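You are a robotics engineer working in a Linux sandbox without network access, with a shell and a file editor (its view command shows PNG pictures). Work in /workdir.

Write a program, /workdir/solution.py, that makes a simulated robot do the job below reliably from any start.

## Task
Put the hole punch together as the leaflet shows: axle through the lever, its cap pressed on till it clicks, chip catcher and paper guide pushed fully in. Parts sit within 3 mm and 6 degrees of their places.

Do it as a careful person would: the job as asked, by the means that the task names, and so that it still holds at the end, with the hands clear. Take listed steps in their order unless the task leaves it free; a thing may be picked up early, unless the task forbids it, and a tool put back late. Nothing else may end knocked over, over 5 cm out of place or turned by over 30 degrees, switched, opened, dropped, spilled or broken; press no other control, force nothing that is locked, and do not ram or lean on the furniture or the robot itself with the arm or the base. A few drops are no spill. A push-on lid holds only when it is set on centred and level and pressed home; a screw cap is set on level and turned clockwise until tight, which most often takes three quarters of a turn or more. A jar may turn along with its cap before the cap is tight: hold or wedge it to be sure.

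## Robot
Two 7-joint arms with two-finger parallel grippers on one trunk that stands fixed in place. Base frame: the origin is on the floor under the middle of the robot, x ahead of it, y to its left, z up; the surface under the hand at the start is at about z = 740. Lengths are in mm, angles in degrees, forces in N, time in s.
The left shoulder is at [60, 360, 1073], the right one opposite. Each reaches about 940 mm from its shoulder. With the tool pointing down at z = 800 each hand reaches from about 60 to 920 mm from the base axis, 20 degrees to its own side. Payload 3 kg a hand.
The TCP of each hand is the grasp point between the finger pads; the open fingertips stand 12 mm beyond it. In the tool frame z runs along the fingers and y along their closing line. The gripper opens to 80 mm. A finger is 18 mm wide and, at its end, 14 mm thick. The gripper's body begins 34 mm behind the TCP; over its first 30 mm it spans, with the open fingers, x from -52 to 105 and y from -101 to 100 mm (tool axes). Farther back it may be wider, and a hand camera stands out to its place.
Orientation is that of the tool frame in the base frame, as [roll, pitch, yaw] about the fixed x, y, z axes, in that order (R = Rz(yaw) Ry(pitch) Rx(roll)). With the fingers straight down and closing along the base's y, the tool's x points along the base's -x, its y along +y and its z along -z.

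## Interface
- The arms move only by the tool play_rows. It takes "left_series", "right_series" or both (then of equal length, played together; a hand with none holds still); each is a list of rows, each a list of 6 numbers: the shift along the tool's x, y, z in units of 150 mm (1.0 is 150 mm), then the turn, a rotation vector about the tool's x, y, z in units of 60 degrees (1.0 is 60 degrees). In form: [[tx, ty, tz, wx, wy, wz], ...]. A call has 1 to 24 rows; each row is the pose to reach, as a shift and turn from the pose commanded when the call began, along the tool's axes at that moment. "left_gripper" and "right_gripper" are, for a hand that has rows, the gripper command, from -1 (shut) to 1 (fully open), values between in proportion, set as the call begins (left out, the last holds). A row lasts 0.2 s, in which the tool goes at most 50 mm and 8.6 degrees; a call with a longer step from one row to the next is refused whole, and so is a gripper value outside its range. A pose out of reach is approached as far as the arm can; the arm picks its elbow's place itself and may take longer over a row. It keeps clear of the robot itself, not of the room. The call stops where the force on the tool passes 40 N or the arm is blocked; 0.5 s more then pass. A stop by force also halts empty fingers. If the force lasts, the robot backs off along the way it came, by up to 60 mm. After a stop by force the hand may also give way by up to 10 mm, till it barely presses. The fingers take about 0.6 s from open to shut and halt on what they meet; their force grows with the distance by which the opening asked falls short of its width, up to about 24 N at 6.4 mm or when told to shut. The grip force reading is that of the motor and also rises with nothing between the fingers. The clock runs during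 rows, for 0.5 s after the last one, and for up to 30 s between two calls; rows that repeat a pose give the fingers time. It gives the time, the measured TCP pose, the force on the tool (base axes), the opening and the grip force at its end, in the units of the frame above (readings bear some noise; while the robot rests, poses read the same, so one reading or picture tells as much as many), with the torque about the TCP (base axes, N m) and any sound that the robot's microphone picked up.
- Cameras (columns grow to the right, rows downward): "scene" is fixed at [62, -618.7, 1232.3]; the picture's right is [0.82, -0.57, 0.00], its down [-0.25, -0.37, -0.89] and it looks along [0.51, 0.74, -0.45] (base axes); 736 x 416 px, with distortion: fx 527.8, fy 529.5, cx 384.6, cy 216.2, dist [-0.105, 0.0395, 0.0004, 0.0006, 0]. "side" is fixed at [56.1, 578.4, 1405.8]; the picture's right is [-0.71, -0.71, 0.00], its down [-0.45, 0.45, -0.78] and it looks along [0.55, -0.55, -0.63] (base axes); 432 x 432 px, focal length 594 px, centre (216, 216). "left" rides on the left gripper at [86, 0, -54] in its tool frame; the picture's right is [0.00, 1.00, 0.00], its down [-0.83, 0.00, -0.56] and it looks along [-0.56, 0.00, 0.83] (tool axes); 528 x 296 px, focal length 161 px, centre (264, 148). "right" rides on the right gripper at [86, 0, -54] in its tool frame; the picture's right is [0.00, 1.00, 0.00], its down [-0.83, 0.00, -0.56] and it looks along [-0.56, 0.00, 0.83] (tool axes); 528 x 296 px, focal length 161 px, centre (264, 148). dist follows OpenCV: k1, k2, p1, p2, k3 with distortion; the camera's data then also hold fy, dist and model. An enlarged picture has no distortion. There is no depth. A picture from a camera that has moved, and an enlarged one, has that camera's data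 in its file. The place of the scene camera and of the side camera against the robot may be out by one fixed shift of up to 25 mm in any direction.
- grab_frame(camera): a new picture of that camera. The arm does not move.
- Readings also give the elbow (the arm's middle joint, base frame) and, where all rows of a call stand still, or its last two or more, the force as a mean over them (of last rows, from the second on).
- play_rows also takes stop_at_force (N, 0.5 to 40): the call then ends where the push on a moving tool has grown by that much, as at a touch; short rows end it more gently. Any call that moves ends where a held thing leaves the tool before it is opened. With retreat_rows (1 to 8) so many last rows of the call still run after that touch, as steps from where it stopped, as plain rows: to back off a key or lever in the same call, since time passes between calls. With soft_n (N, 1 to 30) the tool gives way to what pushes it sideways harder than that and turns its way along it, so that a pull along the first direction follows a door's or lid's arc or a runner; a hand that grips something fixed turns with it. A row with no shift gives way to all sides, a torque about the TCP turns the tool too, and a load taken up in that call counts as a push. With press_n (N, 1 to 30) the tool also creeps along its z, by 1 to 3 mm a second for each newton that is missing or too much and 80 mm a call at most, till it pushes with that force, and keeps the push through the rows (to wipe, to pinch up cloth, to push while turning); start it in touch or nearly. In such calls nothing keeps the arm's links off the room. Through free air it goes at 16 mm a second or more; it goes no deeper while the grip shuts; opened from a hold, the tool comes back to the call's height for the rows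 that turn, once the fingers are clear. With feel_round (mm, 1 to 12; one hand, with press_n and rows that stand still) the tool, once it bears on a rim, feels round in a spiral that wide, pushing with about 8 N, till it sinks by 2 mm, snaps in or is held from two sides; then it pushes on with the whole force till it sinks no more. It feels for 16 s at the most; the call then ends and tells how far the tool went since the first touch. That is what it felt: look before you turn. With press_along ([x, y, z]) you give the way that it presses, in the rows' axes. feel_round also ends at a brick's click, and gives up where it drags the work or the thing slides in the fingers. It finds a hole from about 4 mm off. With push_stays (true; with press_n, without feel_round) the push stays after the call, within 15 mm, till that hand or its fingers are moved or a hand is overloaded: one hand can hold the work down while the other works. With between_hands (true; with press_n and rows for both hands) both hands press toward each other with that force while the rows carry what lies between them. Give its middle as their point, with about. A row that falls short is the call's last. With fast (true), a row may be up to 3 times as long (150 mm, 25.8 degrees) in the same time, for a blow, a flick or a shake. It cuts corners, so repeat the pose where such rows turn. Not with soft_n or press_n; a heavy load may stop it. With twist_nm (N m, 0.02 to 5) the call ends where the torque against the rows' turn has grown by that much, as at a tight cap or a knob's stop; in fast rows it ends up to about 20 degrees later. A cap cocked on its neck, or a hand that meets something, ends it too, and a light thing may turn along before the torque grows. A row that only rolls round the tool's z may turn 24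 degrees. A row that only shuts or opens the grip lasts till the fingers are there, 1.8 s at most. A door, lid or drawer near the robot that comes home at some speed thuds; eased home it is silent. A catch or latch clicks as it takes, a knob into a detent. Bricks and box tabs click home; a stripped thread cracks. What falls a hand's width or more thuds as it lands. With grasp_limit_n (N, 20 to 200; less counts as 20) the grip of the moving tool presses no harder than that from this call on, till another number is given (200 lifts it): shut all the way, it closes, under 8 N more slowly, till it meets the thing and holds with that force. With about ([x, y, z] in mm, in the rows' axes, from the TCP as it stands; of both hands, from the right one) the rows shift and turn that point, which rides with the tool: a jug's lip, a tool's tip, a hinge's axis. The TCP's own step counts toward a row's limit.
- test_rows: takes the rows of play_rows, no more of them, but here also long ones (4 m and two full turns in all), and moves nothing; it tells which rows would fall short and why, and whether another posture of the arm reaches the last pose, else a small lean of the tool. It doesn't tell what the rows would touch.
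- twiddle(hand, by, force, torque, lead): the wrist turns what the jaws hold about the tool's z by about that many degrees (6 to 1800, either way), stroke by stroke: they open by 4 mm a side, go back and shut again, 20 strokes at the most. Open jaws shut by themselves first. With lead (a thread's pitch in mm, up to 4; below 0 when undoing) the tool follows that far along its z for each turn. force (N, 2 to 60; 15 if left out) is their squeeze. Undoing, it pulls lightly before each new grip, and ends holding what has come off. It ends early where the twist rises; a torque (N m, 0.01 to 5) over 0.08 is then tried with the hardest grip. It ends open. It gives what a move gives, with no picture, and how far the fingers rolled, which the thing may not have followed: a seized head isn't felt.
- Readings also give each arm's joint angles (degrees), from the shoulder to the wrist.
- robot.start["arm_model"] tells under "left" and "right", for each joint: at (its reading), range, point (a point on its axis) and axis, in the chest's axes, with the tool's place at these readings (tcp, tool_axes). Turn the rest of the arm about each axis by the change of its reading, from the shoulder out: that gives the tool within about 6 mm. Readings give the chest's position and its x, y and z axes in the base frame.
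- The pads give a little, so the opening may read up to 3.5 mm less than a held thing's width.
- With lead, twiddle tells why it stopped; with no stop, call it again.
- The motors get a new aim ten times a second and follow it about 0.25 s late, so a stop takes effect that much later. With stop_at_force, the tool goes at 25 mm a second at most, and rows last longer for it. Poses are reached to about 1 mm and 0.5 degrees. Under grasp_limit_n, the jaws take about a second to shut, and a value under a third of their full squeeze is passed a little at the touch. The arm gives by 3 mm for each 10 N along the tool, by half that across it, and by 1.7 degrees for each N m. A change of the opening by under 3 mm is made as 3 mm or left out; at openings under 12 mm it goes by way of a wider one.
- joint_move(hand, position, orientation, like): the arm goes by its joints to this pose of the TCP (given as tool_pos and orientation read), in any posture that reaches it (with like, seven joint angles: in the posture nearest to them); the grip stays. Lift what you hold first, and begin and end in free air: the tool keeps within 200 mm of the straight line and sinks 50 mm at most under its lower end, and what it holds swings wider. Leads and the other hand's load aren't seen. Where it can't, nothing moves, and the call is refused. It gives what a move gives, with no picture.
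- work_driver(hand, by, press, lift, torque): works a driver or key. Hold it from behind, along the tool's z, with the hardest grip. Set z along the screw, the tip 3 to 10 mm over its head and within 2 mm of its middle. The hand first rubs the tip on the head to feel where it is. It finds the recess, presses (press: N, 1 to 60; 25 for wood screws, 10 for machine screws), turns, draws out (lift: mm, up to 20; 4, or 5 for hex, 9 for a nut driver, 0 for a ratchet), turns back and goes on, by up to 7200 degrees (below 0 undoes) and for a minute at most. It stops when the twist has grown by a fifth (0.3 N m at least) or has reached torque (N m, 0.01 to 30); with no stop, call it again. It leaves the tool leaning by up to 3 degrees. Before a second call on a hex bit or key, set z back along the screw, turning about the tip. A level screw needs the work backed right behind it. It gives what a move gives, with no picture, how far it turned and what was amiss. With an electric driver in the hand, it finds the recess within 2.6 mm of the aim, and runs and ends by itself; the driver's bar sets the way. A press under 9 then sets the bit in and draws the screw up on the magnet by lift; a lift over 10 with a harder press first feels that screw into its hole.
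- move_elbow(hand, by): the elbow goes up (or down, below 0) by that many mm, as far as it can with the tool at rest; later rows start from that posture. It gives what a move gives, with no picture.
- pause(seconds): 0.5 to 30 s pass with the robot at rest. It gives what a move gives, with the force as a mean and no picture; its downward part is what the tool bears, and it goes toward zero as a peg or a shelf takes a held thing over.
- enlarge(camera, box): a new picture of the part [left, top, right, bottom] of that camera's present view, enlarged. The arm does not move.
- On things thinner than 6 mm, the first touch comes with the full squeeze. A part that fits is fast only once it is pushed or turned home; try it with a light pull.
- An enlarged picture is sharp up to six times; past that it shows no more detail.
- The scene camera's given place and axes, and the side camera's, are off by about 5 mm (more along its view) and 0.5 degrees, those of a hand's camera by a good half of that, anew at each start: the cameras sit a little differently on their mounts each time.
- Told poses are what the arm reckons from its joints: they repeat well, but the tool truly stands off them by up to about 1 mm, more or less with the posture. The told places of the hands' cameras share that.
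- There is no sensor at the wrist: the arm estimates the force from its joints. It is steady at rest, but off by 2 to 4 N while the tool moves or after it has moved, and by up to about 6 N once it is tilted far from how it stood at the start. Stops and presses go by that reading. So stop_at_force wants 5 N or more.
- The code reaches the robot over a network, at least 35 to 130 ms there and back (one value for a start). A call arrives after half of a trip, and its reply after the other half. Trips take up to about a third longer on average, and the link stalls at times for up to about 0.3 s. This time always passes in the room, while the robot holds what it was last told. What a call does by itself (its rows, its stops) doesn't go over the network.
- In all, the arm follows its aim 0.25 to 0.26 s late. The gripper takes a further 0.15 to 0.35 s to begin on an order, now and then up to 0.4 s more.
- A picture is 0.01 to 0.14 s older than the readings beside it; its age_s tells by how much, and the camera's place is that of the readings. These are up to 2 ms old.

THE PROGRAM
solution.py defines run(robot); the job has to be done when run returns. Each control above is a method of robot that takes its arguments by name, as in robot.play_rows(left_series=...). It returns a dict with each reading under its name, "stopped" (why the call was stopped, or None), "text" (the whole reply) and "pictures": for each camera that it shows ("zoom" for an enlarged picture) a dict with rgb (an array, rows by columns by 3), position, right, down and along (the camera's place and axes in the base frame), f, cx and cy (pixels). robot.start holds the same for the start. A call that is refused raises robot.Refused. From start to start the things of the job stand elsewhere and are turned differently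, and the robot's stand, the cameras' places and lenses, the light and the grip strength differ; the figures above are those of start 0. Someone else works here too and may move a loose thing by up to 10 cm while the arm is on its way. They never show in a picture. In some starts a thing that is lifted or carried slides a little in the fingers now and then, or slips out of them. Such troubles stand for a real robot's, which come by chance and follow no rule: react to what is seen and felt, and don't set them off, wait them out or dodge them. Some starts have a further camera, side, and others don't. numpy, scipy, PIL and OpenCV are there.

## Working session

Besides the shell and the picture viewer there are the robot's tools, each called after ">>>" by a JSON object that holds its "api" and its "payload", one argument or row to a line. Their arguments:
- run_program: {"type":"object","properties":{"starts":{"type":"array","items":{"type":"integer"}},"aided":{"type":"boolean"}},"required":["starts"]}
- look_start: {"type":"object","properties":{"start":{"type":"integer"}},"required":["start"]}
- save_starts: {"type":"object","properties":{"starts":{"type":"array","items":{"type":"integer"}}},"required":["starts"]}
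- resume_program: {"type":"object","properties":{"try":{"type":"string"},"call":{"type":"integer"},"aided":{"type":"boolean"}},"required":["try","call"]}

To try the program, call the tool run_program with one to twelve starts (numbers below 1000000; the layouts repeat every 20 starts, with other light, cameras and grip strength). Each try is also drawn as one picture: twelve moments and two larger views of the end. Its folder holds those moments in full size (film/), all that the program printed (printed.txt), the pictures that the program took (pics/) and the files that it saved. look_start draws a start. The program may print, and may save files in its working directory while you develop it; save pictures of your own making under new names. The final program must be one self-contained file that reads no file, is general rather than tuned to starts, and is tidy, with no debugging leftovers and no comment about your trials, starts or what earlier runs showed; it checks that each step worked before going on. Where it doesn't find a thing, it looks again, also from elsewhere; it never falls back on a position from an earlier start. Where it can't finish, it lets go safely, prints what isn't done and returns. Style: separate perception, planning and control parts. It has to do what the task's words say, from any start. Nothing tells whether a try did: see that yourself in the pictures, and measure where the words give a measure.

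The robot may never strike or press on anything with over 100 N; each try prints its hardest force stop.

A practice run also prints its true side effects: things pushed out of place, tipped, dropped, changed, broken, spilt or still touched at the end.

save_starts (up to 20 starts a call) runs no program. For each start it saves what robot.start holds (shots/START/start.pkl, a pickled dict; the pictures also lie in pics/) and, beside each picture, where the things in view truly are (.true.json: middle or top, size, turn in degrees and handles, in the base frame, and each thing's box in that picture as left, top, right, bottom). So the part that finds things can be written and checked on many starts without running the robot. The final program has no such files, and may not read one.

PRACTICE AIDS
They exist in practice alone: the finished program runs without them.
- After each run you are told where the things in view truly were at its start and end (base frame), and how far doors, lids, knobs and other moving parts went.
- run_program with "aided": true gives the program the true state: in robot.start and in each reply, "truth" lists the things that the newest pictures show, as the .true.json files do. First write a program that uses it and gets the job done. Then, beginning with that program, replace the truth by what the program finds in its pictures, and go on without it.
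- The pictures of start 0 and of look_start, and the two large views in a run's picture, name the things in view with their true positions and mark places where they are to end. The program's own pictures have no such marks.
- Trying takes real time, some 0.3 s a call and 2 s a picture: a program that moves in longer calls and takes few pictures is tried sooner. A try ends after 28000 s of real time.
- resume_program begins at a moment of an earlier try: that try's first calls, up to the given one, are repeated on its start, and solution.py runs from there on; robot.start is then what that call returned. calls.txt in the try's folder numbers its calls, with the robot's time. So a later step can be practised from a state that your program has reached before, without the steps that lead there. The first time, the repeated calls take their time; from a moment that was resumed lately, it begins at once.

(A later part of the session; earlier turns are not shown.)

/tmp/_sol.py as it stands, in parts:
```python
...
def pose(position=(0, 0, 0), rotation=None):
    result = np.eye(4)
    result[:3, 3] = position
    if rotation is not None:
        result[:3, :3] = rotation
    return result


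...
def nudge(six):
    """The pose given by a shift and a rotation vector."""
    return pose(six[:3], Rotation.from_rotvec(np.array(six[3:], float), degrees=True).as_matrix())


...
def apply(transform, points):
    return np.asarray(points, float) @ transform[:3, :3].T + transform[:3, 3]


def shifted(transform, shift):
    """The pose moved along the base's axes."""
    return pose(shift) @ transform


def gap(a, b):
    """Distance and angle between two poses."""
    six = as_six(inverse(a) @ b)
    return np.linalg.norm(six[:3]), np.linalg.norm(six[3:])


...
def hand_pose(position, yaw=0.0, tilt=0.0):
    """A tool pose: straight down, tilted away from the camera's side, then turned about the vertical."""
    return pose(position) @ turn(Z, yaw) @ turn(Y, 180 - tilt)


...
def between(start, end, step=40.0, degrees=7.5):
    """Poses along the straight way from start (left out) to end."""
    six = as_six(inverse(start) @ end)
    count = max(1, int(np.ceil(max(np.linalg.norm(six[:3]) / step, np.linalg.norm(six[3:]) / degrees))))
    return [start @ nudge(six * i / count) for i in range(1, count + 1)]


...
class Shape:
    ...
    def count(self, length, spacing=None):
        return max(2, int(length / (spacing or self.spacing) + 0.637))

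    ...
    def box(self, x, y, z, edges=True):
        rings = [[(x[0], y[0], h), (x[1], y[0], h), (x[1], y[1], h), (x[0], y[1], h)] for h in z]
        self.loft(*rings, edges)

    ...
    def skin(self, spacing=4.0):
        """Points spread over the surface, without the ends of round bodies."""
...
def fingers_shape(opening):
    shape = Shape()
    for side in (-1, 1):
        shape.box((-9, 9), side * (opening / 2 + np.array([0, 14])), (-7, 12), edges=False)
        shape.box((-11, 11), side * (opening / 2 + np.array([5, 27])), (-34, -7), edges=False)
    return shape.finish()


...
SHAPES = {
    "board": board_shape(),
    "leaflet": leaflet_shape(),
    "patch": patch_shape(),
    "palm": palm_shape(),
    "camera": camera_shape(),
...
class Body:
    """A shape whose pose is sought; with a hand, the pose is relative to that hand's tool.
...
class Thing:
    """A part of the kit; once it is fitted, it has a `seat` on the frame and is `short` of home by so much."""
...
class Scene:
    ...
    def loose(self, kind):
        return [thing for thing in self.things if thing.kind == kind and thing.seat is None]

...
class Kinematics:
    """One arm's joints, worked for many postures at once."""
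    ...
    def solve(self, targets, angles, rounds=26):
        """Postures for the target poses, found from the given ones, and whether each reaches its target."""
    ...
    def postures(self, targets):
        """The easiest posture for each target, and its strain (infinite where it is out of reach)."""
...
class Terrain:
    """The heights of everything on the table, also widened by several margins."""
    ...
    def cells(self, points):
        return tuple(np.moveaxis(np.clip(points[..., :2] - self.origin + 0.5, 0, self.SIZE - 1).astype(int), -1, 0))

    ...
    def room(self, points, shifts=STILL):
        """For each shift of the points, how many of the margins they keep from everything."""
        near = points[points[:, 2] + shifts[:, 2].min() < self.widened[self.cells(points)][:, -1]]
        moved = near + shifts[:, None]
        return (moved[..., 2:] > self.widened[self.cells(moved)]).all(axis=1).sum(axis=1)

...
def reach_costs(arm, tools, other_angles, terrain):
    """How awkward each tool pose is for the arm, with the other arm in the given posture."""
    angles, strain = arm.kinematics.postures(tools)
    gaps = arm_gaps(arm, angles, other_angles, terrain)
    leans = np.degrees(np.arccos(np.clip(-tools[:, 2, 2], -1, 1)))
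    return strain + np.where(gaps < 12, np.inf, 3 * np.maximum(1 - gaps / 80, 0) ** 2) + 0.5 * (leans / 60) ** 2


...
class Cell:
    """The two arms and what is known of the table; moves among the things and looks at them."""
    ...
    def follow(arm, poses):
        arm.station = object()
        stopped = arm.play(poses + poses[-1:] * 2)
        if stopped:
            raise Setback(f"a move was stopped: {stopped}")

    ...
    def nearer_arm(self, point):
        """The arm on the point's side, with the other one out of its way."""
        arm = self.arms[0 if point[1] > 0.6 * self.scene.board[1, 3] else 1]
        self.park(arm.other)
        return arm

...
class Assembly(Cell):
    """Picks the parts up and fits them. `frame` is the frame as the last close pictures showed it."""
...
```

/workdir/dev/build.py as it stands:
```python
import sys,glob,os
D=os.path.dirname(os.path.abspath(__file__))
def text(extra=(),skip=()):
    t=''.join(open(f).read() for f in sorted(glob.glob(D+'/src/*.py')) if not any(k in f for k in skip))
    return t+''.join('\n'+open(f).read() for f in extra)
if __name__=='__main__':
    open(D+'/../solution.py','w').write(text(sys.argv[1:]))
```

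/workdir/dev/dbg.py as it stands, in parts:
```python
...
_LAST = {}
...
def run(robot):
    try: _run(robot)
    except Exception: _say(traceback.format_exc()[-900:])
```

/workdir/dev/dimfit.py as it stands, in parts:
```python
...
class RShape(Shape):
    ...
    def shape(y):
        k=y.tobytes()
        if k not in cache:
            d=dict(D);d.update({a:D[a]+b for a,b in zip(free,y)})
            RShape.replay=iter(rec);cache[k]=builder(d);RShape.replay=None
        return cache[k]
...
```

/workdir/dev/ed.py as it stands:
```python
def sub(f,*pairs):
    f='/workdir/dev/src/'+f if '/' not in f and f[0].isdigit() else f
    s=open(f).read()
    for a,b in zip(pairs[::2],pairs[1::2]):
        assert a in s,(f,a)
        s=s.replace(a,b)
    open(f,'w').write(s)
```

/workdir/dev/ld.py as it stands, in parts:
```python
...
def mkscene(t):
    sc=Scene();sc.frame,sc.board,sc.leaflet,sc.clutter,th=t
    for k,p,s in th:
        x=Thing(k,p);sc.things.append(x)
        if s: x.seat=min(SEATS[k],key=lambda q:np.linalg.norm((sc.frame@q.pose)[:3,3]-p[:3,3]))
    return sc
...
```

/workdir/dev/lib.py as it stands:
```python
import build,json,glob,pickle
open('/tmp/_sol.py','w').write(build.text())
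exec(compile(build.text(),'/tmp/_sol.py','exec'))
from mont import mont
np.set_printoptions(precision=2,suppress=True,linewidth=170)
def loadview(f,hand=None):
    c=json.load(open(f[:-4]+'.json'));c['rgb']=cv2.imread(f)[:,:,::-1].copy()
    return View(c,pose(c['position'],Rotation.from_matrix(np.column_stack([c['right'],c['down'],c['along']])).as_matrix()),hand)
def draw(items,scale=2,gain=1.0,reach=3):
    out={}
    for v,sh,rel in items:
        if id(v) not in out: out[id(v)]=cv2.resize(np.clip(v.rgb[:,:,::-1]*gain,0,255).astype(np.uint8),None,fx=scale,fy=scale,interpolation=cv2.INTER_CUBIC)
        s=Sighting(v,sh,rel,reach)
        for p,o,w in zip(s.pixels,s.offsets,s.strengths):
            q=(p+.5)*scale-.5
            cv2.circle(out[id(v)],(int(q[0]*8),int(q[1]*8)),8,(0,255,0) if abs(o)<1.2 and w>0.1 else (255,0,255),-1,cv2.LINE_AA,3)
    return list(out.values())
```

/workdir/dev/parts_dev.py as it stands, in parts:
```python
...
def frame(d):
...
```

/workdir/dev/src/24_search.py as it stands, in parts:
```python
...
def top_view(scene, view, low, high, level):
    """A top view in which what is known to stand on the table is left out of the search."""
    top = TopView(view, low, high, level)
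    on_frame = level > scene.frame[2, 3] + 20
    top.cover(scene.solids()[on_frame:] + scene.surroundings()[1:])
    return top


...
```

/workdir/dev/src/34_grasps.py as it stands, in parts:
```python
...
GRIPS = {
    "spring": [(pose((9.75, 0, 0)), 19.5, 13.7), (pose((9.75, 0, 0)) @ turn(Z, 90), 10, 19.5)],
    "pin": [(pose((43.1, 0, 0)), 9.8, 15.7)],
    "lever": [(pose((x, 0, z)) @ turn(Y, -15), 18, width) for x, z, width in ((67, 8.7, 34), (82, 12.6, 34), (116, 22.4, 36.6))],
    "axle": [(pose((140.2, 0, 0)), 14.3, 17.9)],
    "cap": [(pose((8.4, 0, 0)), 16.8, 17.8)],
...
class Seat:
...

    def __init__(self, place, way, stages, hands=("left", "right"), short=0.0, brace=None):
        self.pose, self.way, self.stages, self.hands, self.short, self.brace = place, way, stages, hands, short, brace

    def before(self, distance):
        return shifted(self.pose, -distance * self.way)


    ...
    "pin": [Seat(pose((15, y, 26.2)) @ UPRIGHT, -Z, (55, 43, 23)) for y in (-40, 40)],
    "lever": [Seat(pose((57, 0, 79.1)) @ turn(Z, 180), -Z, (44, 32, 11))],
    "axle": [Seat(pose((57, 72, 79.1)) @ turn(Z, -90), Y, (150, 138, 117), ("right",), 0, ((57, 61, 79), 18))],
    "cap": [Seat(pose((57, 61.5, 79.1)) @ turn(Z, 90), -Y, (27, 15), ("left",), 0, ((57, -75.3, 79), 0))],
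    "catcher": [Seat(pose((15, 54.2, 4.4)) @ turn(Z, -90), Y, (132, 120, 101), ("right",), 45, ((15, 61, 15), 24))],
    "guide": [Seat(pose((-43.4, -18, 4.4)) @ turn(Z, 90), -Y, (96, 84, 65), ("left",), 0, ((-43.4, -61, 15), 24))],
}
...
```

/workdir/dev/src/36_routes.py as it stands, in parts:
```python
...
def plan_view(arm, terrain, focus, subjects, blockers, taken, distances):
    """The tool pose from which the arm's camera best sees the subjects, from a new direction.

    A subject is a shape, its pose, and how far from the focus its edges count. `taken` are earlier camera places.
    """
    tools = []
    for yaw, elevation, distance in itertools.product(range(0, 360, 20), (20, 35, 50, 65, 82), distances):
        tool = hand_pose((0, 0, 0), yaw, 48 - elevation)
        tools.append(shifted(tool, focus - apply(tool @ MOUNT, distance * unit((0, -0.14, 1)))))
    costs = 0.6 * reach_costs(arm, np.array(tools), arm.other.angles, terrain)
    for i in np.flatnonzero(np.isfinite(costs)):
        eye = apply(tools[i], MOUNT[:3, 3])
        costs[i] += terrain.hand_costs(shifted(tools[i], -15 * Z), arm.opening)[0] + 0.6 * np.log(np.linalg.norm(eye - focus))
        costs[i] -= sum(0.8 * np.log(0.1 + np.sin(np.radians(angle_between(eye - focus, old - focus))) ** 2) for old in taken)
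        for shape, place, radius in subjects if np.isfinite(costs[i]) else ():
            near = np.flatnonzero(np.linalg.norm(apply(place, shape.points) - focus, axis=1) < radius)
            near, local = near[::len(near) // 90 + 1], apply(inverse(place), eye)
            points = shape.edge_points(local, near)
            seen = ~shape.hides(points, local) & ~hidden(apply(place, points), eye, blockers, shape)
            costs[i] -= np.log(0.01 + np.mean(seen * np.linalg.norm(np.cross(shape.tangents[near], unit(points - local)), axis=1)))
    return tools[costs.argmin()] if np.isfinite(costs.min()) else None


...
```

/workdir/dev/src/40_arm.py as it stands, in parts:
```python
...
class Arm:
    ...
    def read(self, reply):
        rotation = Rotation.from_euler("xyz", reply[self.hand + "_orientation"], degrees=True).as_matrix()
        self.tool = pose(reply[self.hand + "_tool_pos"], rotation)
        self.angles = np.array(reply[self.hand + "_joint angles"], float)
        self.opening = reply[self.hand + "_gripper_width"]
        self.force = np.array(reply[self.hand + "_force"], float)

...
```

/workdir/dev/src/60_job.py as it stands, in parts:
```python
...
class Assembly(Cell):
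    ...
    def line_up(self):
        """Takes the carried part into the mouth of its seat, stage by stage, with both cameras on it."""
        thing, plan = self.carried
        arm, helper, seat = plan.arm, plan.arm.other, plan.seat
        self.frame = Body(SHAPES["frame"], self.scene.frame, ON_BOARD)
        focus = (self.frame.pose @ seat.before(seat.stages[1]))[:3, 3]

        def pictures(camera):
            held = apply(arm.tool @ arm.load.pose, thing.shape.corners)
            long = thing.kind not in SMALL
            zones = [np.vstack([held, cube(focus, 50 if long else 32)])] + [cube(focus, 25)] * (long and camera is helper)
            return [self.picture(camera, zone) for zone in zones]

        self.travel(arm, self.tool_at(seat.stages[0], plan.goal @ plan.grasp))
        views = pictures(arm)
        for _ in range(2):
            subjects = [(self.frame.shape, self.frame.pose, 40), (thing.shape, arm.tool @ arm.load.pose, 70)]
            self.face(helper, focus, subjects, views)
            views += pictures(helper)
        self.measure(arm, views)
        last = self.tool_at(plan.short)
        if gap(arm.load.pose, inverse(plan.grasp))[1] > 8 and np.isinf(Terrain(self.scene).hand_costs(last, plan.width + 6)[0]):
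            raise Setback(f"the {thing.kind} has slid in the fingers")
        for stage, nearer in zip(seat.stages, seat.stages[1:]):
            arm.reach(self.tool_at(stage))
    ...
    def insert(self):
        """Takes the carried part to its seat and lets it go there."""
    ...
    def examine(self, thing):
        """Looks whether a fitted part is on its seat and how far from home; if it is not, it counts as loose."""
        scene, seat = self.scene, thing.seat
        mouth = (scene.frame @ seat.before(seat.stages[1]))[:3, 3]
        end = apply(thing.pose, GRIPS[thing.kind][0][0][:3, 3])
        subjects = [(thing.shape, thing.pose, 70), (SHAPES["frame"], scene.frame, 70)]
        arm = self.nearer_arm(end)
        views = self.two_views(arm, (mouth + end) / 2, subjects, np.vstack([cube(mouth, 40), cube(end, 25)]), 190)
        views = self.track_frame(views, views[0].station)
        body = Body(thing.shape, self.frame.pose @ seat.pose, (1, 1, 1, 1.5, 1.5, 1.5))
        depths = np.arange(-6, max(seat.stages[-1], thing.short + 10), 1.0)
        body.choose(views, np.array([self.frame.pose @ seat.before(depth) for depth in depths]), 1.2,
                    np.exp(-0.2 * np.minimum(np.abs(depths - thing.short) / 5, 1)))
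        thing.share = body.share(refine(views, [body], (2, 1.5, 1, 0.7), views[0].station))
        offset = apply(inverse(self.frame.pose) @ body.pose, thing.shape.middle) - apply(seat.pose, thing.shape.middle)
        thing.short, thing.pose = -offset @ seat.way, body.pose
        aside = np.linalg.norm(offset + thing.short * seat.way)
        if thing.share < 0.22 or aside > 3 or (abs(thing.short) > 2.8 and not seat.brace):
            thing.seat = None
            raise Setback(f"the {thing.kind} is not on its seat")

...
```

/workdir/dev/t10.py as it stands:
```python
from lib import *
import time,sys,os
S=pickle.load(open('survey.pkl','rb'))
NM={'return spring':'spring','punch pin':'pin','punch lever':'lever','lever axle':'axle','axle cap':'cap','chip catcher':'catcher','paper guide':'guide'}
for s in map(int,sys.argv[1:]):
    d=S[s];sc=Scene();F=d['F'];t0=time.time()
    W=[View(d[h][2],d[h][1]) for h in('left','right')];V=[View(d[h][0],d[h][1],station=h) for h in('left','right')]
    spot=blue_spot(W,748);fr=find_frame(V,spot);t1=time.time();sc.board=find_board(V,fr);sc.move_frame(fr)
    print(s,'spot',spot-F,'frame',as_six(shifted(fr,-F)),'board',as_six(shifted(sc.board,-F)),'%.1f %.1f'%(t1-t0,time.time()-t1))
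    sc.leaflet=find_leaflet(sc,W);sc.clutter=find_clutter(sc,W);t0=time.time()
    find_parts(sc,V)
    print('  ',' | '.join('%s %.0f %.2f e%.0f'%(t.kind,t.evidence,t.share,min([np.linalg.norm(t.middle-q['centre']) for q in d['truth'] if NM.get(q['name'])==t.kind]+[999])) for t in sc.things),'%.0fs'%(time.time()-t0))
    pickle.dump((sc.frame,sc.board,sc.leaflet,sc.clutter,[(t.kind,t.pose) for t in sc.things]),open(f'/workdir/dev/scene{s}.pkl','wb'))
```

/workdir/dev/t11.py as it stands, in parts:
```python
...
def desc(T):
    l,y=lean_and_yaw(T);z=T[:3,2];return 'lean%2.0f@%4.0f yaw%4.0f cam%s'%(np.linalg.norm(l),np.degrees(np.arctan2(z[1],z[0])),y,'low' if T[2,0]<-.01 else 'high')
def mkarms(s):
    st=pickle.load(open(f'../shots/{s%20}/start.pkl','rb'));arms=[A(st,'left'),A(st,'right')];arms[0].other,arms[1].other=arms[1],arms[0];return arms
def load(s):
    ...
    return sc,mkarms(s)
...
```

>>> {"api": "run_program", "payload": {
  "starts": [2,11,17,1]
}}

```text
start 2: the program ran to its end; ended at 29 s after 38 calls; force stops 0; side effects: none; picture: runs/013_start2/film.png
truly, at the start (base frame, mm): return spring middle [670.0, 130.0, 758.0], turned -89.0 degrees; punch pin middle [463.0, 33.0, 750.0], turned -117.0 degrees; return spring middle [590.0, 133.0, 758.0], turned 90.0 degrees; punch pin middle [435.0, -23.0, 746.0], turned -50.0 degrees; punch lever middle [660.0, 236.0, 771.0], turned -180.0 degrees; lever axle middle [704.0, -142.0, 766.0], turned -180.0 degrees; chip catcher middle [464.0, -140.0, 760.0], turned -100.0 degrees; paper guide middle [504.0, 306.0, 762.0], turned -28.0 degrees; axle cap middle [579.0, -219.0, 761.0], turned 146.0 degrees; punch frame middle [630.0, 35.0, 795.0], turned -90.0 degrees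; punch kit board middle [600.0, 35.0, 754.0], turned -90.0 degrees; hole punch leaflet middle [887.0, -3.0, 873.0], turned -95.0 degrees; teal t-shirt middle [562.0, 477.0, 784.0], its own corners (two of the hem, then the upper outer ends) [[570.0, 383.0, 743.0], [544.0, 487.0, 742.0], [691.0, 396.0, 752.0], [503.0, 408.0, 741.0]], the middle of its top edge [594.0, 587.0, 744.0], 12% lying open
truly, at the end (base frame, mm): return spring middle [670.0, 130.0, 758.0], turned -89.0 degrees; punch pin middle [463.0, 33.0, 750.0], turned -117.0 degrees; return spring middle [590.0, 133.0, 758.0], turned 90.0 degrees; punch pin middle [435.0, -23.0, 746.0], turned -50.0 degrees; punch lever middle [660.0, 236.0, 771.0], turned -180.0 degrees; lever axle middle [704.0, -142.0, 766.0], turned -180.0 degrees; chip catcher middle [464.0, -140.0, 760.0], turned -100.0 degrees; paper guide middle [504.0, 306.0, 762.0], turned -28.0 degrees; axle cap middle [579.0, -219.0, 761.0], turned 146.0 degrees; punch frame middle [630.0, 35.0, 795.0], turned -90.0 degrees; punch kit board middle [600.0, 35.0, 754.0], turned -90.0 degrees; teal t-shirt middle [562.0, 477.0, 784.0], its own corners (two of the hem, then the upper outer ends) [[570.0, 383.0, 743.0], [544.0, 487.0, 742.0], [691.0, 396.0, 752.0], [503.0, 408.0, 741.0]], the middle of its top edge [594.0, 587.0, 744.0], 12% lying open; hole punch leaflet middle [887.0, -3.0, 873.0], turned -95.0 degrees

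start 11: the program ran to its end; ended at 29 s after 38 calls; force stops 0; side effects: none; picture: runs/013_start11/film.png
truly, at the start (base frame, mm): return spring middle [500.0, 24.0, 758.0], turned 141.0 degrees; punch pin middle [458.0, 120.0, 746.0], turned -5.0 degrees; return spring middle [510.0, -23.0, 758.0], turned 44.0 degrees; punch pin middle [571.0, -115.0, 754.0], turned 78.0 degrees; punch lever middle [680.0, 188.0, 760.0], turned -9.0 degrees; lever axle middle [704.0, -191.0, 766.0], turned -180.0 degrees; chip catcher middle [639.0, -257.0, 761.0], turned 84.0 degrees; paper guide middle [511.0, 182.0, 762.0], turned -169.0 degrees; axle cap middle [579.0, -269.0, 761.0], turned 146.0 degrees; teal t-shirt middle [562.0, 427.0, 784.0], its own corners (two of the hem, then the upper outer ends) [[570.0, 333.0, 743.0], [544.0, 437.0, 742.0], [691.0, 347.0, 752.0], [503.0, 358.0, 741.0]], the middle of its top edge [594.0, 537.0, 744.0], 12% lying open; punch frame middle [630.0, -15.0, 795.0], turned -90.0 degrees; punch kit board middle [600.0, -15.0, 754.0], turned -90.0 degrees
truly, at the end (base frame, mm): return spring middle [500.0, 24.0, 758.0], turned 141.0 degrees; punch pin middle [458.0, 120.0, 746.0], turned -5.0 degrees; return spring middle [510.0, -23.0, 758.0], turned 44.0 degrees; punch pin middle [571.0, -115.0, 754.0], turned 78.0 degrees; punch lever middle [680.0, 188.0, 760.0], turned -9.0 degrees; lever axle middle [704.0, -191.0, 766.0], turned -180.0 degrees; chip catcher middle [639.0, -257.0, 761.0], turned 84.0 degrees; paper guide middle [511.0, 182.0, 762.0], turned -169.0 degrees; axle cap middle [579.0, -269.0, 761.0], turned 146.0 degrees; punch frame middle [630.0, -15.0, 795.0], turned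 -90.0 degrees; hole punch leaflet middle [871.0, -121.0, 873.0], turned -89.0 degrees; punch kit board middle [600.0, -15.0, 754.0], turned -90.0 degrees; teal t-shirt middle [562.0, 427.0, 784.0], its own corners (two of the hem, then the upper outer ends) [[570.0, 333.0, 743.0], [544.0, 437.0, 742.0], [691.0, 347.0, 752.0], [503.0, 358.0, 741.0]], the middle of its top edge [594.0, 537.0, 744.0], 12% lying open

start 17: the program ran to its end; ended at 29 s after 38 calls; force stops 0; side effects: none; picture: runs/013_start17/film.png
truly, at the start (base frame, mm): return spring middle [527.0, 93.0, 758.0], turned 101.0 degrees; punch pin middle [480.0, 104.0, 754.0], turned 40.0 degrees; return spring middle [500.0, 63.0, 758.0], turned -90.0 degrees; punch pin middle [515.0, -207.0, 754.0], turned 53.0 degrees; punch lever middle [665.0, 208.0, 771.0], turned 29.0 degrees; lever axle middle [704.0, -141.0, 766.0], turned -180.0 degrees; chip catcher middle [540.0, -88.0, 761.0], turned -165.0 degrees; paper guide middle [470.0, 235.0, 762.0], turned -43.0 degrees; axle cap middle [579.0, -219.0, 761.0], turned 146.0 degrees; punch frame middle [630.0, 35.0, 795.0], turned -90.0 degrees; punch kit board middle [600.0, 35.0, 754.0], turned -90.0 degrees; teal t-shirt middle [562.0, 477.0, 784.0], its own corners (two of the hem, then the upper outer ends) [[570.0, 383.0, 743.0], [544.0, 487.0, 742.0], [691.0, 397.0, 752.0], [503.0, 408.0, 741.0]], the middle of its top edge [594.0, 587.0, 744.0], 12% lying open
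truly, at the end (base frame, mm): return spring middle [527.0, 93.0, 758.0], turned 101.0 degrees; punch pin middle [480.0, 104.0, 754.0], turned 40.0 degrees; return spring middle [500.0, 63.0, 758.0], turned -90.0 degrees; punch pin middle [515.0, -207.0, 754.0], turned 53.0 degrees; punch lever middle [665.0, 208.0, 771.0], turned 29.0 degrees; lever axle middle [704.0, -141.0, 766.0], turned -180.0 degrees; chip catcher middle [540.0, -88.0, 761.0], turned -165.0 degrees; paper guide middle [470.0, 235.0, 762.0], turned -43.0 degrees; axle cap middle [579.0, -219.0, 761.0], turned 146.0 degrees; punch frame middle [630.0, 35.0, 795.0], turned -90.0 degrees; punch kit board middle [600.0, 35.0, 754.0], turned -90.0 degrees; teal t-shirt middle [562.0, 477.0, 784.0], its own corners (two of the hem, then the upper outer ends) [[570.0, 383.0, 743.0], [544.0, 487.0, 742.0], [691.0, 397.0, 752.0], [503.0, 408.0, 741.0]], the middle of its top edge [594.0, 587.0, 744.0], 12% lying open

start 1: the program ran to its end; ended at 28 s after 38 calls; force stops 0; side effects: none; picture: runs/013_start1/film.png
truly, at the start (base frame, mm): return spring middle [583.0, 86.0, 758.0], turned 28.0 degrees; punch pin middle [737.0, 137.0, 754.0], turned -91.0 degrees; return spring middle [539.0, 73.0, 758.0], turned 50.0 degrees; punch pin middle [701.0, -182.0, 754.0], turned 180.0 degrees; punch lever middle [710.0, 237.0, 771.0], turned -180.0 degrees; lever axle middle [754.0, -141.0, 766.0], turned -180.0 degrees; chip catcher middle [612.0, -163.0, 761.0], turned -7.0 degrees; paper guide middle [540.0, 327.0, 762.0], turned -152.0 degrees; axle cap middle [629.0, -219.0, 761.0], turned 146.0 degrees; punch kit board middle [650.0, 35.0, 754.0], turned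 -90.0 degrees; punch frame middle [680.0, 35.0, 795.0], turned -90.0 degrees; teal t-shirt middle [612.0, 477.0, 784.0], its own corners (two of the hem, then the upper outer ends) [[620.0, 383.0, 743.0], [594.0, 487.0, 742.0], [741.0, 397.0, 752.0], [553.0, 408.0, 741.0]], the middle of its top edge [644.0, 587.0, 744.0], 12% lying open
truly, at the end (base frame, mm): return spring middle [583.0, 86.0, 758.0], turned 28.0 degrees; punch pin middle [737.0, 137.0, 754.0], turned -91.0 degrees; return spring middle [539.0, 73.0, 758.0], turned 50.0 degrees; punch pin middle [701.0, -182.0, 754.0], turned 180.0 degrees; punch lever middle [710.0, 237.0, 771.0], turned -180.0 degrees; lever axle middle [754.0, -141.0, 766.0], turned -180.0 degrees; chip catcher middle [612.0, -163.0, 761.0], turned -7.0 degrees; paper guide middle [540.0, 327.0, 762.0], turned -152.0 degrees; axle cap middle [629.0, -219.0, 761.0], turned 146.0 degrees; punch frame middle [680.0, 35.0, 795.0], turned -90.0 degrees; punch kit board middle [650.0, 35.0, 754.0], turned -90.0 degrees; teal t-shirt middle [612.0, 477.0, 784.0], its own corners (two of the hem, then the upper outer ends) [[620.0, 383.0, 743.0], [594.0, 487.0, 742.0], [741.0, 397.0, 752.0], [553.0, 408.0, 741.0]], the middle of its top edge [644.0, 587.0, 744.0], 12% lying open
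```

```bash
cd /workdir; cat runs/013_start2/trace.txt
```

```text
[8|10] mount left [ 2.3   1.23  2.49  0.05  0.05 -0.16]
[16|21] mount right [ 2.87  0.71  3.51  0.06  0.07 -0.11]
[38|52]   share frame 0.47 [630.23  34.29 747.94  -0.01   0.03  -0.2 ]
[38|54] Traceback (most recent call last):
  File "solution.py", line 2190, in run
    try: _run(robot)
         ~~~~^^^^^^^
  File "solution.py", line 2091, in run
    assembly.work()
    ~~~~~~~~~~~~~^^
  File "solution.py", line 2077, in work
    self.survey()
    ~~~~~~~~~~~^^
  File "solution.py", line 2113, in g
    r = f(*a, **k)
  File "solution.py", line 1795, in survey
    find_parts(scene, views)
    ~~~~~~~~~~^^^^^^^^^^^^^^
  File "solution.py", line 1071, in find_parts
    top = top_view(scene, view, (middle[0] - 390, eye[1] - 330), (middle[0] + 200, eye[1] + 330), middle[2] + 6)
  File "solution.py", line 1059, in top_view
    top.cover(scene.solids()[on_frame:] + scene.surroundings()[1:])
              ~~~~~~~~~~~~~~^^^^^^^^^^^
TypeError: slice indices must be integers or None or have an __index__ method
```

```bash
cd /workdir/dev; sed -i 's/on_frame = level > scene.frame\[2, 3\] + 20/on_frame = int(level > scene.frame[2, 3] + 20)/' src/24_search.py; cat > mock.py <<'E'
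# dry run of control flow with an ideal robot and no perception: python3 mock.py SCENE [failat..]
import sys,os,build,pickle
os.makedirs('/tmp/mock',exist_ok=True)
S=int(sys.argv[1]);FAIL=list(map(int,sys.argv[2:]))
SC=pickle.load(open(f'scene{S}.pkl','rb'));ST=pickle.load(open(f'../shots/{S%20}/start.pkl','rb'))
src=build.text(['dbg.py']);os.chdir('/tmp/mock');open('/tmp/mock/sol.py','w').write(src);exec(compile(src,'/tmp/mock/sol.py','exec'))
_draw=lambda *a:None;_keep=lambda *a,**k:None
class R:
    class Refused(Exception): pass
    def __init__(s):
        s.start=ST;s.st=dict(ST);s.k={h:Kinematics(ST,h) for h in('left','right')};s.n=0
    def T(s,h): return pose(s.st[h+'_tool_pos'],Rotation.from_euler('xyz',s.st[h+'_orientation'],degrees=True).as_matrix())
    def set(s,h,T):
        a,ok=s.k[h].solve(T[None],np.array(s.st[h+'_joint angles']),12)
        s.st[h+'_joint angles']=a[0];s.st[h+'_tool_pos']=T[:3,3];s.st[h+'_orientation']=Rotation.from_matrix(T[:3,:3]).as_euler('xyz',degrees=True)
    def play_rows(s,**k):
        s.n+=1
        for h in('left','right'):
            if h+'_series' in k:
                T=s.T(h);rows=np.array(k[h+'_series'])*np.repeat([150,60],3);P=[T]+[T@nudge(r) for r in rows]
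                for a,b in zip(P,P[1:]):
                    d,g=gap(a,b)
                    if d>50 or g>8.6: raise s.Refused('step %.1f %.1f'%(d,g))
                for p in P[1::3]+P[-1:]: s.set(h,p)
                if h+'_gripper' in k: s.st[h+'_gripper_width']=(k[h+'_gripper']+1)*40 or W[0]
        return dict(s.st,stopped='mock' if s.n in FAIL else None,text='')
    def enlarge(s,camera,box):
        z=528/(box[2]-box[0]);return dict(pictures=dict(zoom=dict(rgb=np.random.randint(90,110,(296,528,3)),f=161*z,cx=(264-box[0])*z,cy=(148-box[1])*z)))
W=[0]
def survey(c):
    sc=c.scene
    if sc.board is None:
        sc.frame,sc.board,sc.leaflet,sc.clutter,th=SC;sc.things=[Thing(*t) for t in th]
        for a in c.arms: c.follow(a,between(a.tool,hand_pose(sc.board[:3,3]+(-20,a.side*170,380),0,-21)))
Cell.survey=survey
def recognise(scene,thing,views): thing.share=.5;return thing
Body.search=lambda *a:0
Body.choose=lambda b,v,p,bl,w:setattr(b,'pose',p[np.argmax(w)])
Body.share=lambda *a:.5
def refine(v,*a): _LAST.update(raw=v);return v
_pick=Assembly.pick
def pick(c,t,p):
    W[0]=p.width-1;_pick(c,t,p);W[0]=0
Assembly.pick=pick
run(R())
print(''.join(l[:170].rstrip()+'\n' for l in open('trace.txt') if not any(k in l for k in('face','inspect','measure','shut','examine','  call','left_','right_','chest'))))
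E
export OMP_NUM_THREADS=1 OPENBLAS_NUM_THREADS=1; (time python3 mock.py 22) 2>&1 | tail -50 & python3 t10.py 23; wait
```

```text
[8|1] Traceback (most recent call last):
  File "/tmp/mock/sol.py", line 2190, in run
    try: _run(robot)
         ~~~~^^^^^^^
  File "/tmp/mock/sol.py", line 2091, in run
    assembly.work()
    ~~~~~~~~~~~~~^^
  File "/tmp/mock/sol.py", line 2083, in work
    self.fit(self.missing()[0])
    ~~~~~~~~^^^^^^^^^^^^^^^^^^^
  File "/tmp/mock/sol.py", line 2043, in fit
    thing = self.locate(kind)
  File "/tmp/mock/sol.py", line 1823, in locate
       ~~~~~~~~~~~~^^^^^^^
  File "/tmp/mock/sol.py", line 2114, in g
    if after: after(r, b, *a, **k)
              ~~~~~^^^^^^^^^^^^^^^
          ~~~~~^^^^^^^
KeyError: 'raw'



real	0m1.693s
user	0m1.587s
sys	0m0.085s
23 spot [ 3.39 -0.3   0.  ] frame [-0.51 -0.03 -0.15  0.    0.06 -0.06] board [-30.72   0.15  -0.15   0.     0.    -0.05] 5.4 0.3
   lever 1284 0.55 e2 | catcher 177 0.38 e1 | guide 123 0.42 e2 | axle 53 0.35 e1 | pin 74 0.45 e1 | pin 59 0.40 e2 | cap 58 0.51 e1 | spring 30 0.56 e3 | spring 27 0.41 e2 17s
```

```bash
cd /workdir/dev; sed -i 's/def recognise(scene,thing,views): thing.share=.5;return thing/def recognise(scene,thing,views): thing.share=.5;_LAST.update(raw=views);return thing/' mock.py; sed -i "s#os.makedirs('/tmp/mock',exist_ok=True)#D='/tmp/mock'+sys.argv[1];os.makedirs(D,exist_ok=True)#; s#os.chdir('/tmp/mock');open('/tmp/mock/sol.py','w').write(src);exec(compile(src,'/tmp/mock/sol.py','exec'))#os.chdir(D);open(D+'/sol.py','w').write(src);exec(compile(src,D+'/sol.py','exec'))#" mock.py; export OMP_NUM_THREADS=1 OPENBLAS_NUM_THREADS=1; (time python3 mock.py 22) > /tmp/a.txt 2>&1  & python3 mock.py 23 30 > /tmp/b.txt 2>&1; wait; cat /tmp/a.txt /tmp/b.txt
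```

```text
numpy/_core/fromnumeric.py:3860: RuntimeWarning: Mean of empty slice.
  return _methods._mean(a, axis=axis, dtype=dtype,
numpy/_core/_methods.py:144: RuntimeWarning: invalid value encountered in scalar divide
  ret = ret.dtype.type(ret / rcount)
Setback: there is no place to look from.
Setback: there is no place to look from.
Setback: there is no place to look from.
Setback: there is no place to look from.
Not done: lever, axle, cap, catcher, guide
[8|7] plan spring right 0.6 [590 132 765] lean11@-90 yaw90 -> [646  -4 810] lean11@18 yaw-162 g[17.75  0.    0.  ] short 0
[45|17] plan spring left 0.8 [670 131 767] lean11@-90 yaw90 -> [644  76 812] lean11@-18 yaw162 g[19.75  0.    1.  ] short 0
[81|23] plan pin right 2.8 [442  43 756] lean50@-28 yaw152 -> [638  73 821] lean45@18 yaw18 g[47.1  0.   8. ] short 0
[124|29] plan pin left 2.4 [426 -38 756] lean40@58 yaw-122 -> [638  -4 819] lean45@-0 yaw-0 g[45.1  0.   8. ] short 0
[166|35] plan lever left 0.5 [659 239 772] lean1@24 yaw-90 -> [621  36 839] lean0@0 yaw0 g[66.22  0.   11.6 ] short 0
[175|36] SETBACK there is no place to look from
[199|42] plan lever left 0.5 [659 239 772] lean1@24 yaw-90 -> [621  36 839] lean0@0 yaw0 g[66.22  0.   11.6 ] short 0
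[208|43] SETBACK there is no place to look from
[232|49] plan lever left 0.5 [659 239 772] lean1@24 yaw-90 -> [621  36 839] lean0@0 yaw0 g[66.22  0.   11.6 ] short 0
[241|49] SETBACK there is no place to look from
[265|55] plan lever left 0.5 [659 239 773] lean1@24 yaw-90 -> [621  36 839] lean0@0 yaw0 g[66.22  0.   11.6 ] short 0
[274|56] SETBACK there is no place to look from


real	0m56.350s
user	0m54.064s
sys	0m0.399s
numpy/_core/fromnumeric.py:3860: RuntimeWarning: Mean of empty slice.
  return _methods._mean(a, axis=axis, dtype=dtype,
numpy/_core/_methods.py:144: RuntimeWarning: invalid value encountered in scalar divide
  ret = ret.dtype.type(ret / rcount)
Setback: a move was stopped: mock.
Setback: there is no place to look from.
Setback: there is no place to look from.
Setback: there is no place to look from.
Not done: lever, axle, cap, catcher, guide
[8|6] plan spring left 0.6 [592  73 765] lean11@126 yaw-54 -> [745  25 810] lean11@-18 yaw162 g[17.75  0.    0.  ] short 0
[40|9] SETBACK a move was stopped: mock
[52|16] plan spring left 2.6 [552  14 756] lean22@0 yaw0 -> [736 -58 808] lean68@18 yaw-162 g[3.75 0.   9.  ] short 0
[93|28] plan pin right 7.0 [ 553 -265  762] lean4@134 yaw134 -> [ 499 -106  762] lean3@90 yaw90 g[47.1  0.  13. ] STAGING
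[110|32] plan pin right 2.3 [538 148 756] lean26@10 yaw10 -> [738  30 819] lean68@-36 yaw144 g[45.1  0.   8. ] short 0
[151|38] plan pin left 1.8 [ 499 -109  756] lean48@90 yaw-90 -> [738 -53 823] lean34@-18 yaw-18 g[49.1  0.   7. ] short 0
[190|44] plan lever right 1.7 [698 152 763] lean11@50 yaw52 -> [671 -15 852] lean0@-0 yaw-0 g[115.22   0.    25.3 ] short 0
[201|46] SETBACK there is no place to look from
[226|52] plan lever right 0.5 [435  -9 755] lean10@45 yaw45 -> [719 -15 840] lean0@-0 yaw-0 g[67.9   0.   13.08] short 0
[236|53] SETBACK there is no place to look from
[261|60] plan lever right 0.5 [435  -9 755] lean10@45 yaw45 -> [719 -15 840] lean0@-0 yaw-0 g[67.9   0.   13.08] short 0
[271|61] SETBACK there is no place to look from
```

```bash
cd /workdir/dev; cat > /tmp/e4.py <<'E'
import sys;sys.path.insert(0,'/workdir/dev')
from ed import sub
sub('34_grasps.py','''    def __init__(self, place, way, stages, hands=("left", "right"), short=0.0, brace=None):
        self.pose, self.way, self.stages, self.hands, self.short, self.brace = place, way, stages, hands, short, brace
''','''    def __init__(self, place, way, stages, hands=("left", "right"), short=0.0, brace=None, span=0.0):
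        self.pose, self.way, self.stages, self.hands = place, way, stages, hands
        self.short, self.brace, self.span = short, brace, span

    def mouth(self, side):
        """Where the part enters the frame; of a seat that spans the frame, the end on this side."""
        return self.before(self.stages[1])[:3, 3] + side * self.span * (Y - Z / 3)
''','-Z, (44, 32, 11))]','-Z, (44, 32, 11), span=50)]')
sub('60_job.py','focus = (self.frame.pose @ seat.before(seat.stages[1]))[:3, 3]','focus = apply(self.frame.pose, seat.mouth(helper.side))',
'''        mouth = (scene.frame @ seat.before(seat.stages[1]))[:3, 3]
        end = apply(thing.pose, GRIPS[thing.kind][0][0][:3, 3])
        subjects = [(thing.shape, thing.pose, 70), (SHAPES["frame"], scene.frame, 70)]
        arm = self.nearer_arm(end)
''','''        end = apply(thing.pose, GRIPS[thing.kind][0][0][:3, 3])
        arm = self.nearer_arm(end)
        mouth = apply(scene.frame, seat.mouth(arm.side))
        subjects = [(thing.shape, thing.pose, 50), (SHAPES["frame"], scene.frame, 50)]
''')
sub('36_routes.py','''            near = np.flatnonzero(np.linalg.norm(apply(place, shape.points) - focus, axis=1) < radius)
''','''            apart = np.linalg.norm(apply(place, shape.points) - focus, axis=1)
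            near = np.flatnonzero(apart < apart.min() + radius)
''','and how far from the focus its edges count.','and how far beyond its edge nearest to the focus the others count.')
sub('60_job.py','subjects = [(self.frame.shape, self.frame.pose, 40), (thing.shape, arm.tool @ arm.load.pose, 70)]','subjects = [(self.frame.shape, self.frame.pose, 35), (thing.shape, arm.tool @ arm.load.pose, 65)]')
E
python3 /tmp/e4.py; export OMP_NUM_THREADS=1 OPENBLAS_NUM_THREADS=1; python3 mock.py 22 > /tmp/a.txt 2>&1  & python3 mock.py 23 > /tmp/b.txt 2>&1; wait; tail -n +5 /tmp/a.txt;  tail -n +6 /tmp/b.txt
```

```text
Not done: catcher, guide
[8|9] plan spring right 0.6 [590 132 765] lean11@-90 yaw90 -> [646  -4 810] lean11@18 yaw-162 g[17.75  0.    0.  ] short 0
[44|19] plan spring left 0.8 [670 131 767] lean11@-90 yaw90 -> [644  76 812] lean11@-18 yaw162 g[19.75  0.    1.  ] short 0
[79|26] plan pin right 2.8 [442  43 756] lean50@-28 yaw152 -> [638  73 821] lean45@18 yaw18 g[47.1  0.   8. ] short 0
[122|32] plan pin left 2.4 [426 -38 756] lean40@58 yaw-122 -> [638  -4 819] lean45@-0 yaw-0 g[45.1  0.   8. ] short 0
[165|38] plan lever left 0.5 [659 239 772] lean1@24 yaw-90 -> [621  36 839] lean0@0 yaw0 g[66.22  0.   11.6 ] short 0
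[207|44] plan axle right 2.1 [ 705 -212  770] lean18@-3 yaw90 -> [688 -39 830] lean0@90 yaw90 g[146.2   0.    3. ] short 0
[236|46]   touch left [687 110 835] lean20@-90 yaw90 [0. 0. 0.]
[252|50] plan cap left 0.9 [ 583 -218  764] lean1@180 yaw180 -> [687 109 829] lean0@-90 yaw-90 g[12.4  0.   2. ] short 0
[276|52]   touch right [688 -53 835] lean20@90 yaw90 [0. 0. 0.]
[293|56] plan catcher right 1.3 [ 456 -195  764] lean4@165 yaw81 -> [646 -78 768] lean0@90 yaw90 g[123.   0.  16.] short 45
[320|58] SETBACK there is no room for the fingers
[341|63] plan catcher right 1.2 [370  48 757] lean0@-180 yaw90 -> [646 -78 768] lean0@90 yaw90 g[123.   0.  16.] short 45
[369|65] SETBACK there is no room for the fingers
[390|71] plan catcher right 1.2 [370  48 757] lean0@-1 yaw90 -> [646 -78 768] lean0@90 yaw90 g[123.   0.  16.] short 45
[418|73] SETBACK there is no room for the fingers
[439|78] plan catcher right 1.2 [370  48 757] lean0@-4 yaw90 -> [646 -78 768] lean0@90 yaw90 g[123.   0.  16.] short 45
[467|80] SETBACK there is no room for the fingers

[8|8] plan spring left 0.6 [592  73 765] lean11@126 yaw-54 -> [745  25 810] lean11@-18 yaw162 g[17.75  0.    0.  ] short 0
[42|17] plan spring left 2.6 [552  14 756] lean22@0 yaw0 -> [736 -58 808] lean68@18 yaw-162 g[3.75 0.   9.  ] short 0
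[83|29] plan pin right 7.0 [ 553 -265  762] lean4@134 yaw134 -> [ 499 -106  762] lean3@90 yaw90 g[47.1  0.  13. ] STAGING
[100|33] plan pin right 2.3 [538 148 756] lean26@10 yaw10 -> [738  30 819] lean68@-36 yaw144 g[45.1  0.   8. ] short 0
[142|40] plan pin left 1.8 [ 499 -109  756] lean48@90 yaw-90 -> [738 -53 823] lean34@-18 yaw-18 g[49.1  0.   7. ] short 0
[180|46] plan lever right 1.7 [698 152 763] lean11@50 yaw52 -> [671 -15 852] lean0@-0 yaw-0 g[115.22   0.    25.3 ] short 0
[223|51] plan axle right 1.3 [ 804 -265  773] lean11@89 yaw89 -> [786 -91 834] lean11@90 yaw90 g[148.2   0.    7. ] short 0
[254|54]   touch left [787  59 835] lean20@-90 yaw-90 [0. 0. 0.]
[269|65] plan cap right 0.6 [ 678 -269  770] lean1@-0 yaw-0 -> [509  74 757] lean0@90 yaw90 g[8.4 0.  8. ] STAGING
[287|68] plan cap left 0.9 [509  78 754] lean0@-90 yaw-90 -> [787  59 832] lean0@-90 yaw-90 g[12.4  0.   5. ] short 0
[308|69]   touch right [ 786 -103  835] lean20@90 yaw90 [0. 0. 0.]
[323|73] plan catcher right 1.3 [ 770 -401  754] lean2@-179 yaw154 -> [ 744 -129  768] lean0@90 yaw90 g[123.   0.  16.] short 45
[349|74] SETBACK there is no room for the fingers
[369|79] plan catcher right 1.2 [469 -62 757] lean0@179 yaw90 -> [ 744 -129  768] lean0@90 yaw90 g[123.   0.  16.] short 45
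[397|81] SETBACK there is no room for the fingers
[417|86] plan catcher right 1.2 [469 -62 757] lean0@5 yaw90 -> [ 744 -129  768] lean0@90 yaw90 g[123.   0.  16.] short 45
[445|88] SETBACK there is no room for the fingers
[465|93] plan catcher right 1.2 [469 -62 757] lean0@10 yaw90 -> [ 744 -129  768] lean0@90 yaw90 g[123.   0.  16.] short 45
[493|95] SETBACK there is no room for the fingers
```

```bash
cd /workdir/dev; cat > /tmp/t.py <<'E'
import sys;sys.path.insert(0,'/workdir/dev')
from t11 import *
scn,kind,p=pickle.load(open('/tmp/mock22/p293_plan.pkl','rb'));sc=mkscene(scn);arms=mkarms(22)
ter=Terrain(sc,sc.loose('catcher'));point=apply(sc.frame,(15,61,15));direction=-Y
other=arms[1].kinematics.postures(hand_pose((646,-134,768),90,0)[None])[0][0]
for tilt, side, rise in itertools.product((20, 30, 40, 50, 60), (1, -1), (0, 3)):
    tool = hand_pose((0, 0, 0), -90 + 90 - 90 * side, side * tilt)
    t=shifted(tool, point + rise * Z - apply(tool, (-9 * side, 0, 12)));t=shifted(t,4*Y)
    f=apply(t,fingers_shape(24).skin(5.0));P=apply(t,ter.PALM)
    bad=P[P[:,2]-4<ter.widened[ter.cells(P)][:,1]]
    print(desc(t),t[:3,3]-sc.frame[:3,3],reach_costs(arms[0],t[None],other,ter),ter.room(f-1.2*Z),ter.room(P-4*Z),bad.mean(0)-sc.frame[:3,3] if len(bad) else '')
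E
python3 /tmp/t.py
```

```text
lean20@ -90 yaw -90 camlow [14.92 77.58 23.2 ] [0.13] [0] [0] [38.61 62.57 78.55]
lean20@ -90 yaw -90 camlow [14.92 77.58 26.2 ] [0.13] [0] [0] [41.95 65.08 78.81]
lean20@ -90 yaw  90 camhigh [14.92 77.58 23.2 ] [0.13] [0] [0] [46.18 62.35 77.69]
lean20@ -90 yaw  90 camhigh [14.92 77.58 26.2 ] [0.13] [0] [0] [55.47 75.2  73.13]
lean30@ -90 yaw -90 camlow [14.92 78.81 20.89] [0.29] [0] [0] [54.83 78.49 60.34]
lean30@ -90 yaw -90 camlow [14.92 78.81 23.89] [0.28] [0] [0] [54.83 78.49 63.34]
lean30@ -90 yaw  90 camhigh [14.92 78.81 20.89] [0.28] [0] [0] [54.83 78.49 60.34]
lean30@ -90 yaw  90 camhigh [14.92 78.81 23.89] [0.28] [0] [0] [54.83 78.49 63.34]
lean40@ -90 yaw -90 camlow [14.92 79.63 18.41] [0.48] [0] [0] [ 14.92 190.88  -4.07]
lean40@ -90 yaw -90 camlow [14.92 79.63 21.41] [0.47] [0] [0] [ 14.92 192.6   -2.04]
lean40@ -90 yaw  90 camhigh [14.92 79.63 18.41] [0.47] [0] [3] 
lean40@ -90 yaw  90 camhigh [14.92 79.63 21.41] [0.47] [0] [3] 
lean50@ -90 yaw -90 camlow [14.92 80.   15.82] [0.67] [0] [0] [ 14.92 189.73 -13.65]
lean50@ -90 yaw -90 camlow [14.92 80.   18.82] [0.67] [0] [0] [ 14.92 189.5  -11.88]
lean50@ -90 yaw  90 camhigh [14.92 80.   15.82] [0.67] [0] [3] 
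lean50@ -90 yaw  90 camhigh [14.92 80.   18.82] [0.67] [0] [3] 
lean60@ -90 yaw -90 camlow [14.92 79.91 13.21] [0.88] [0] [0] [ 14.92 185.69 -26.74]
lean60@ -90 yaw -90 camlow [14.92 79.91 16.21] [0.88] [1] [0] [ 14.92 185.69 -25.1 ]
lean60@ -90 yaw  90 camhigh [14.92 79.91 13.21] [0.87] [0] [0] [ 15.61 156.25  -0.27]
lean60@ -90 yaw  90 camhigh [14.92 79.91 16.21] [0.87] [1] [0] [ 14.92 148.1   -1.39]
```

```bash
cd /workdir/dev; sed -i 's/((15, 61, 15), 24)/((6, 61, 15), 16)/; s/((-43.4, -61, 15), 24)/((-45, -61, 15), 16)/' src/34_grasps.py; export OMP_NUM_THREADS=1 OPENBLAS_NUM_THREADS=1; python3 mock.py 22 > /tmp/a.txt 2>&1  & python3 mock.py 23 > /tmp/b.txt 2>&1; wait; tail -n 9 /tmp/a.txt;  tail -n 9 /tmp/b.txt
```

```text
[252|50] plan cap left 0.9 [ 583 -218  764] lean1@180 yaw180 -> [687 109 829] lean0@-90 yaw-90 g[12.4  0.   2. ] short 0
[276|52]   touch right [688 -53 835] lean20@90 yaw90 [0. 0. 0.]
[293|56] plan catcher right 1.3 [ 456 -195  764] lean4@165 yaw81 -> [646 -78 768] lean0@90 yaw90 g[123.   0.  16.] short 45
[324|59]   touch left [636 112 766] lean40@-90 yaw90 [0. 0. 0.]
[340|61]   touch left [636 112 766] lean40@-90 yaw90 [0. 0. 0.]
[343|62]   touch right [ 646 -103  772] lean30@90 yaw90 [0. 0. 0.]
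[360|66] plan guide left 1.0 [445 336 771] lean1@74 yaw-28 -> [587 155 775] lean0@-90 yaw-90 g[137.4   0.   23. ] short 0
[390|68]   touch right [586 -41 764] lean50@90 yaw-90 [0. 0. 0.]

[287|68] plan cap left 0.9 [509  78 754] lean0@-90 yaw-90 -> [787  59 832] lean0@-90 yaw-90 g[12.4  0.   5. ] short 0
[308|70]   touch right [ 786 -103  835] lean20@90 yaw90 [0. 0. 0.]
[323|73] plan catcher right 1.3 [ 770 -401  754] lean2@-179 yaw154 -> [ 744 -129  768] lean0@90 yaw90 g[123.   0.  16.] short 45
[353|75]   touch left [736  61 764] lean50@-90 yaw90 [0. 0. 0.]
[369|78]   touch left [736  61 764] lean50@-90 yaw90 [0. 0. 0.]
[372|79]   touch right [ 744 -152  774] lean20@90 yaw90 [0. 0. 0.]
[390|83] plan guide left 2.5 [575 310 762] lean15@-113 yaw68 -> [686 102 774] lean15@-90 yaw90 g[135.4   0.   22. ] short 0
[422|85]   touch right [684 -91 766] lean40@90 yaw-90 [0. 0. 0.]
```

```bash
cd /workdir/dev; python3 build.py dbg.py
```

```text
(no output)
```

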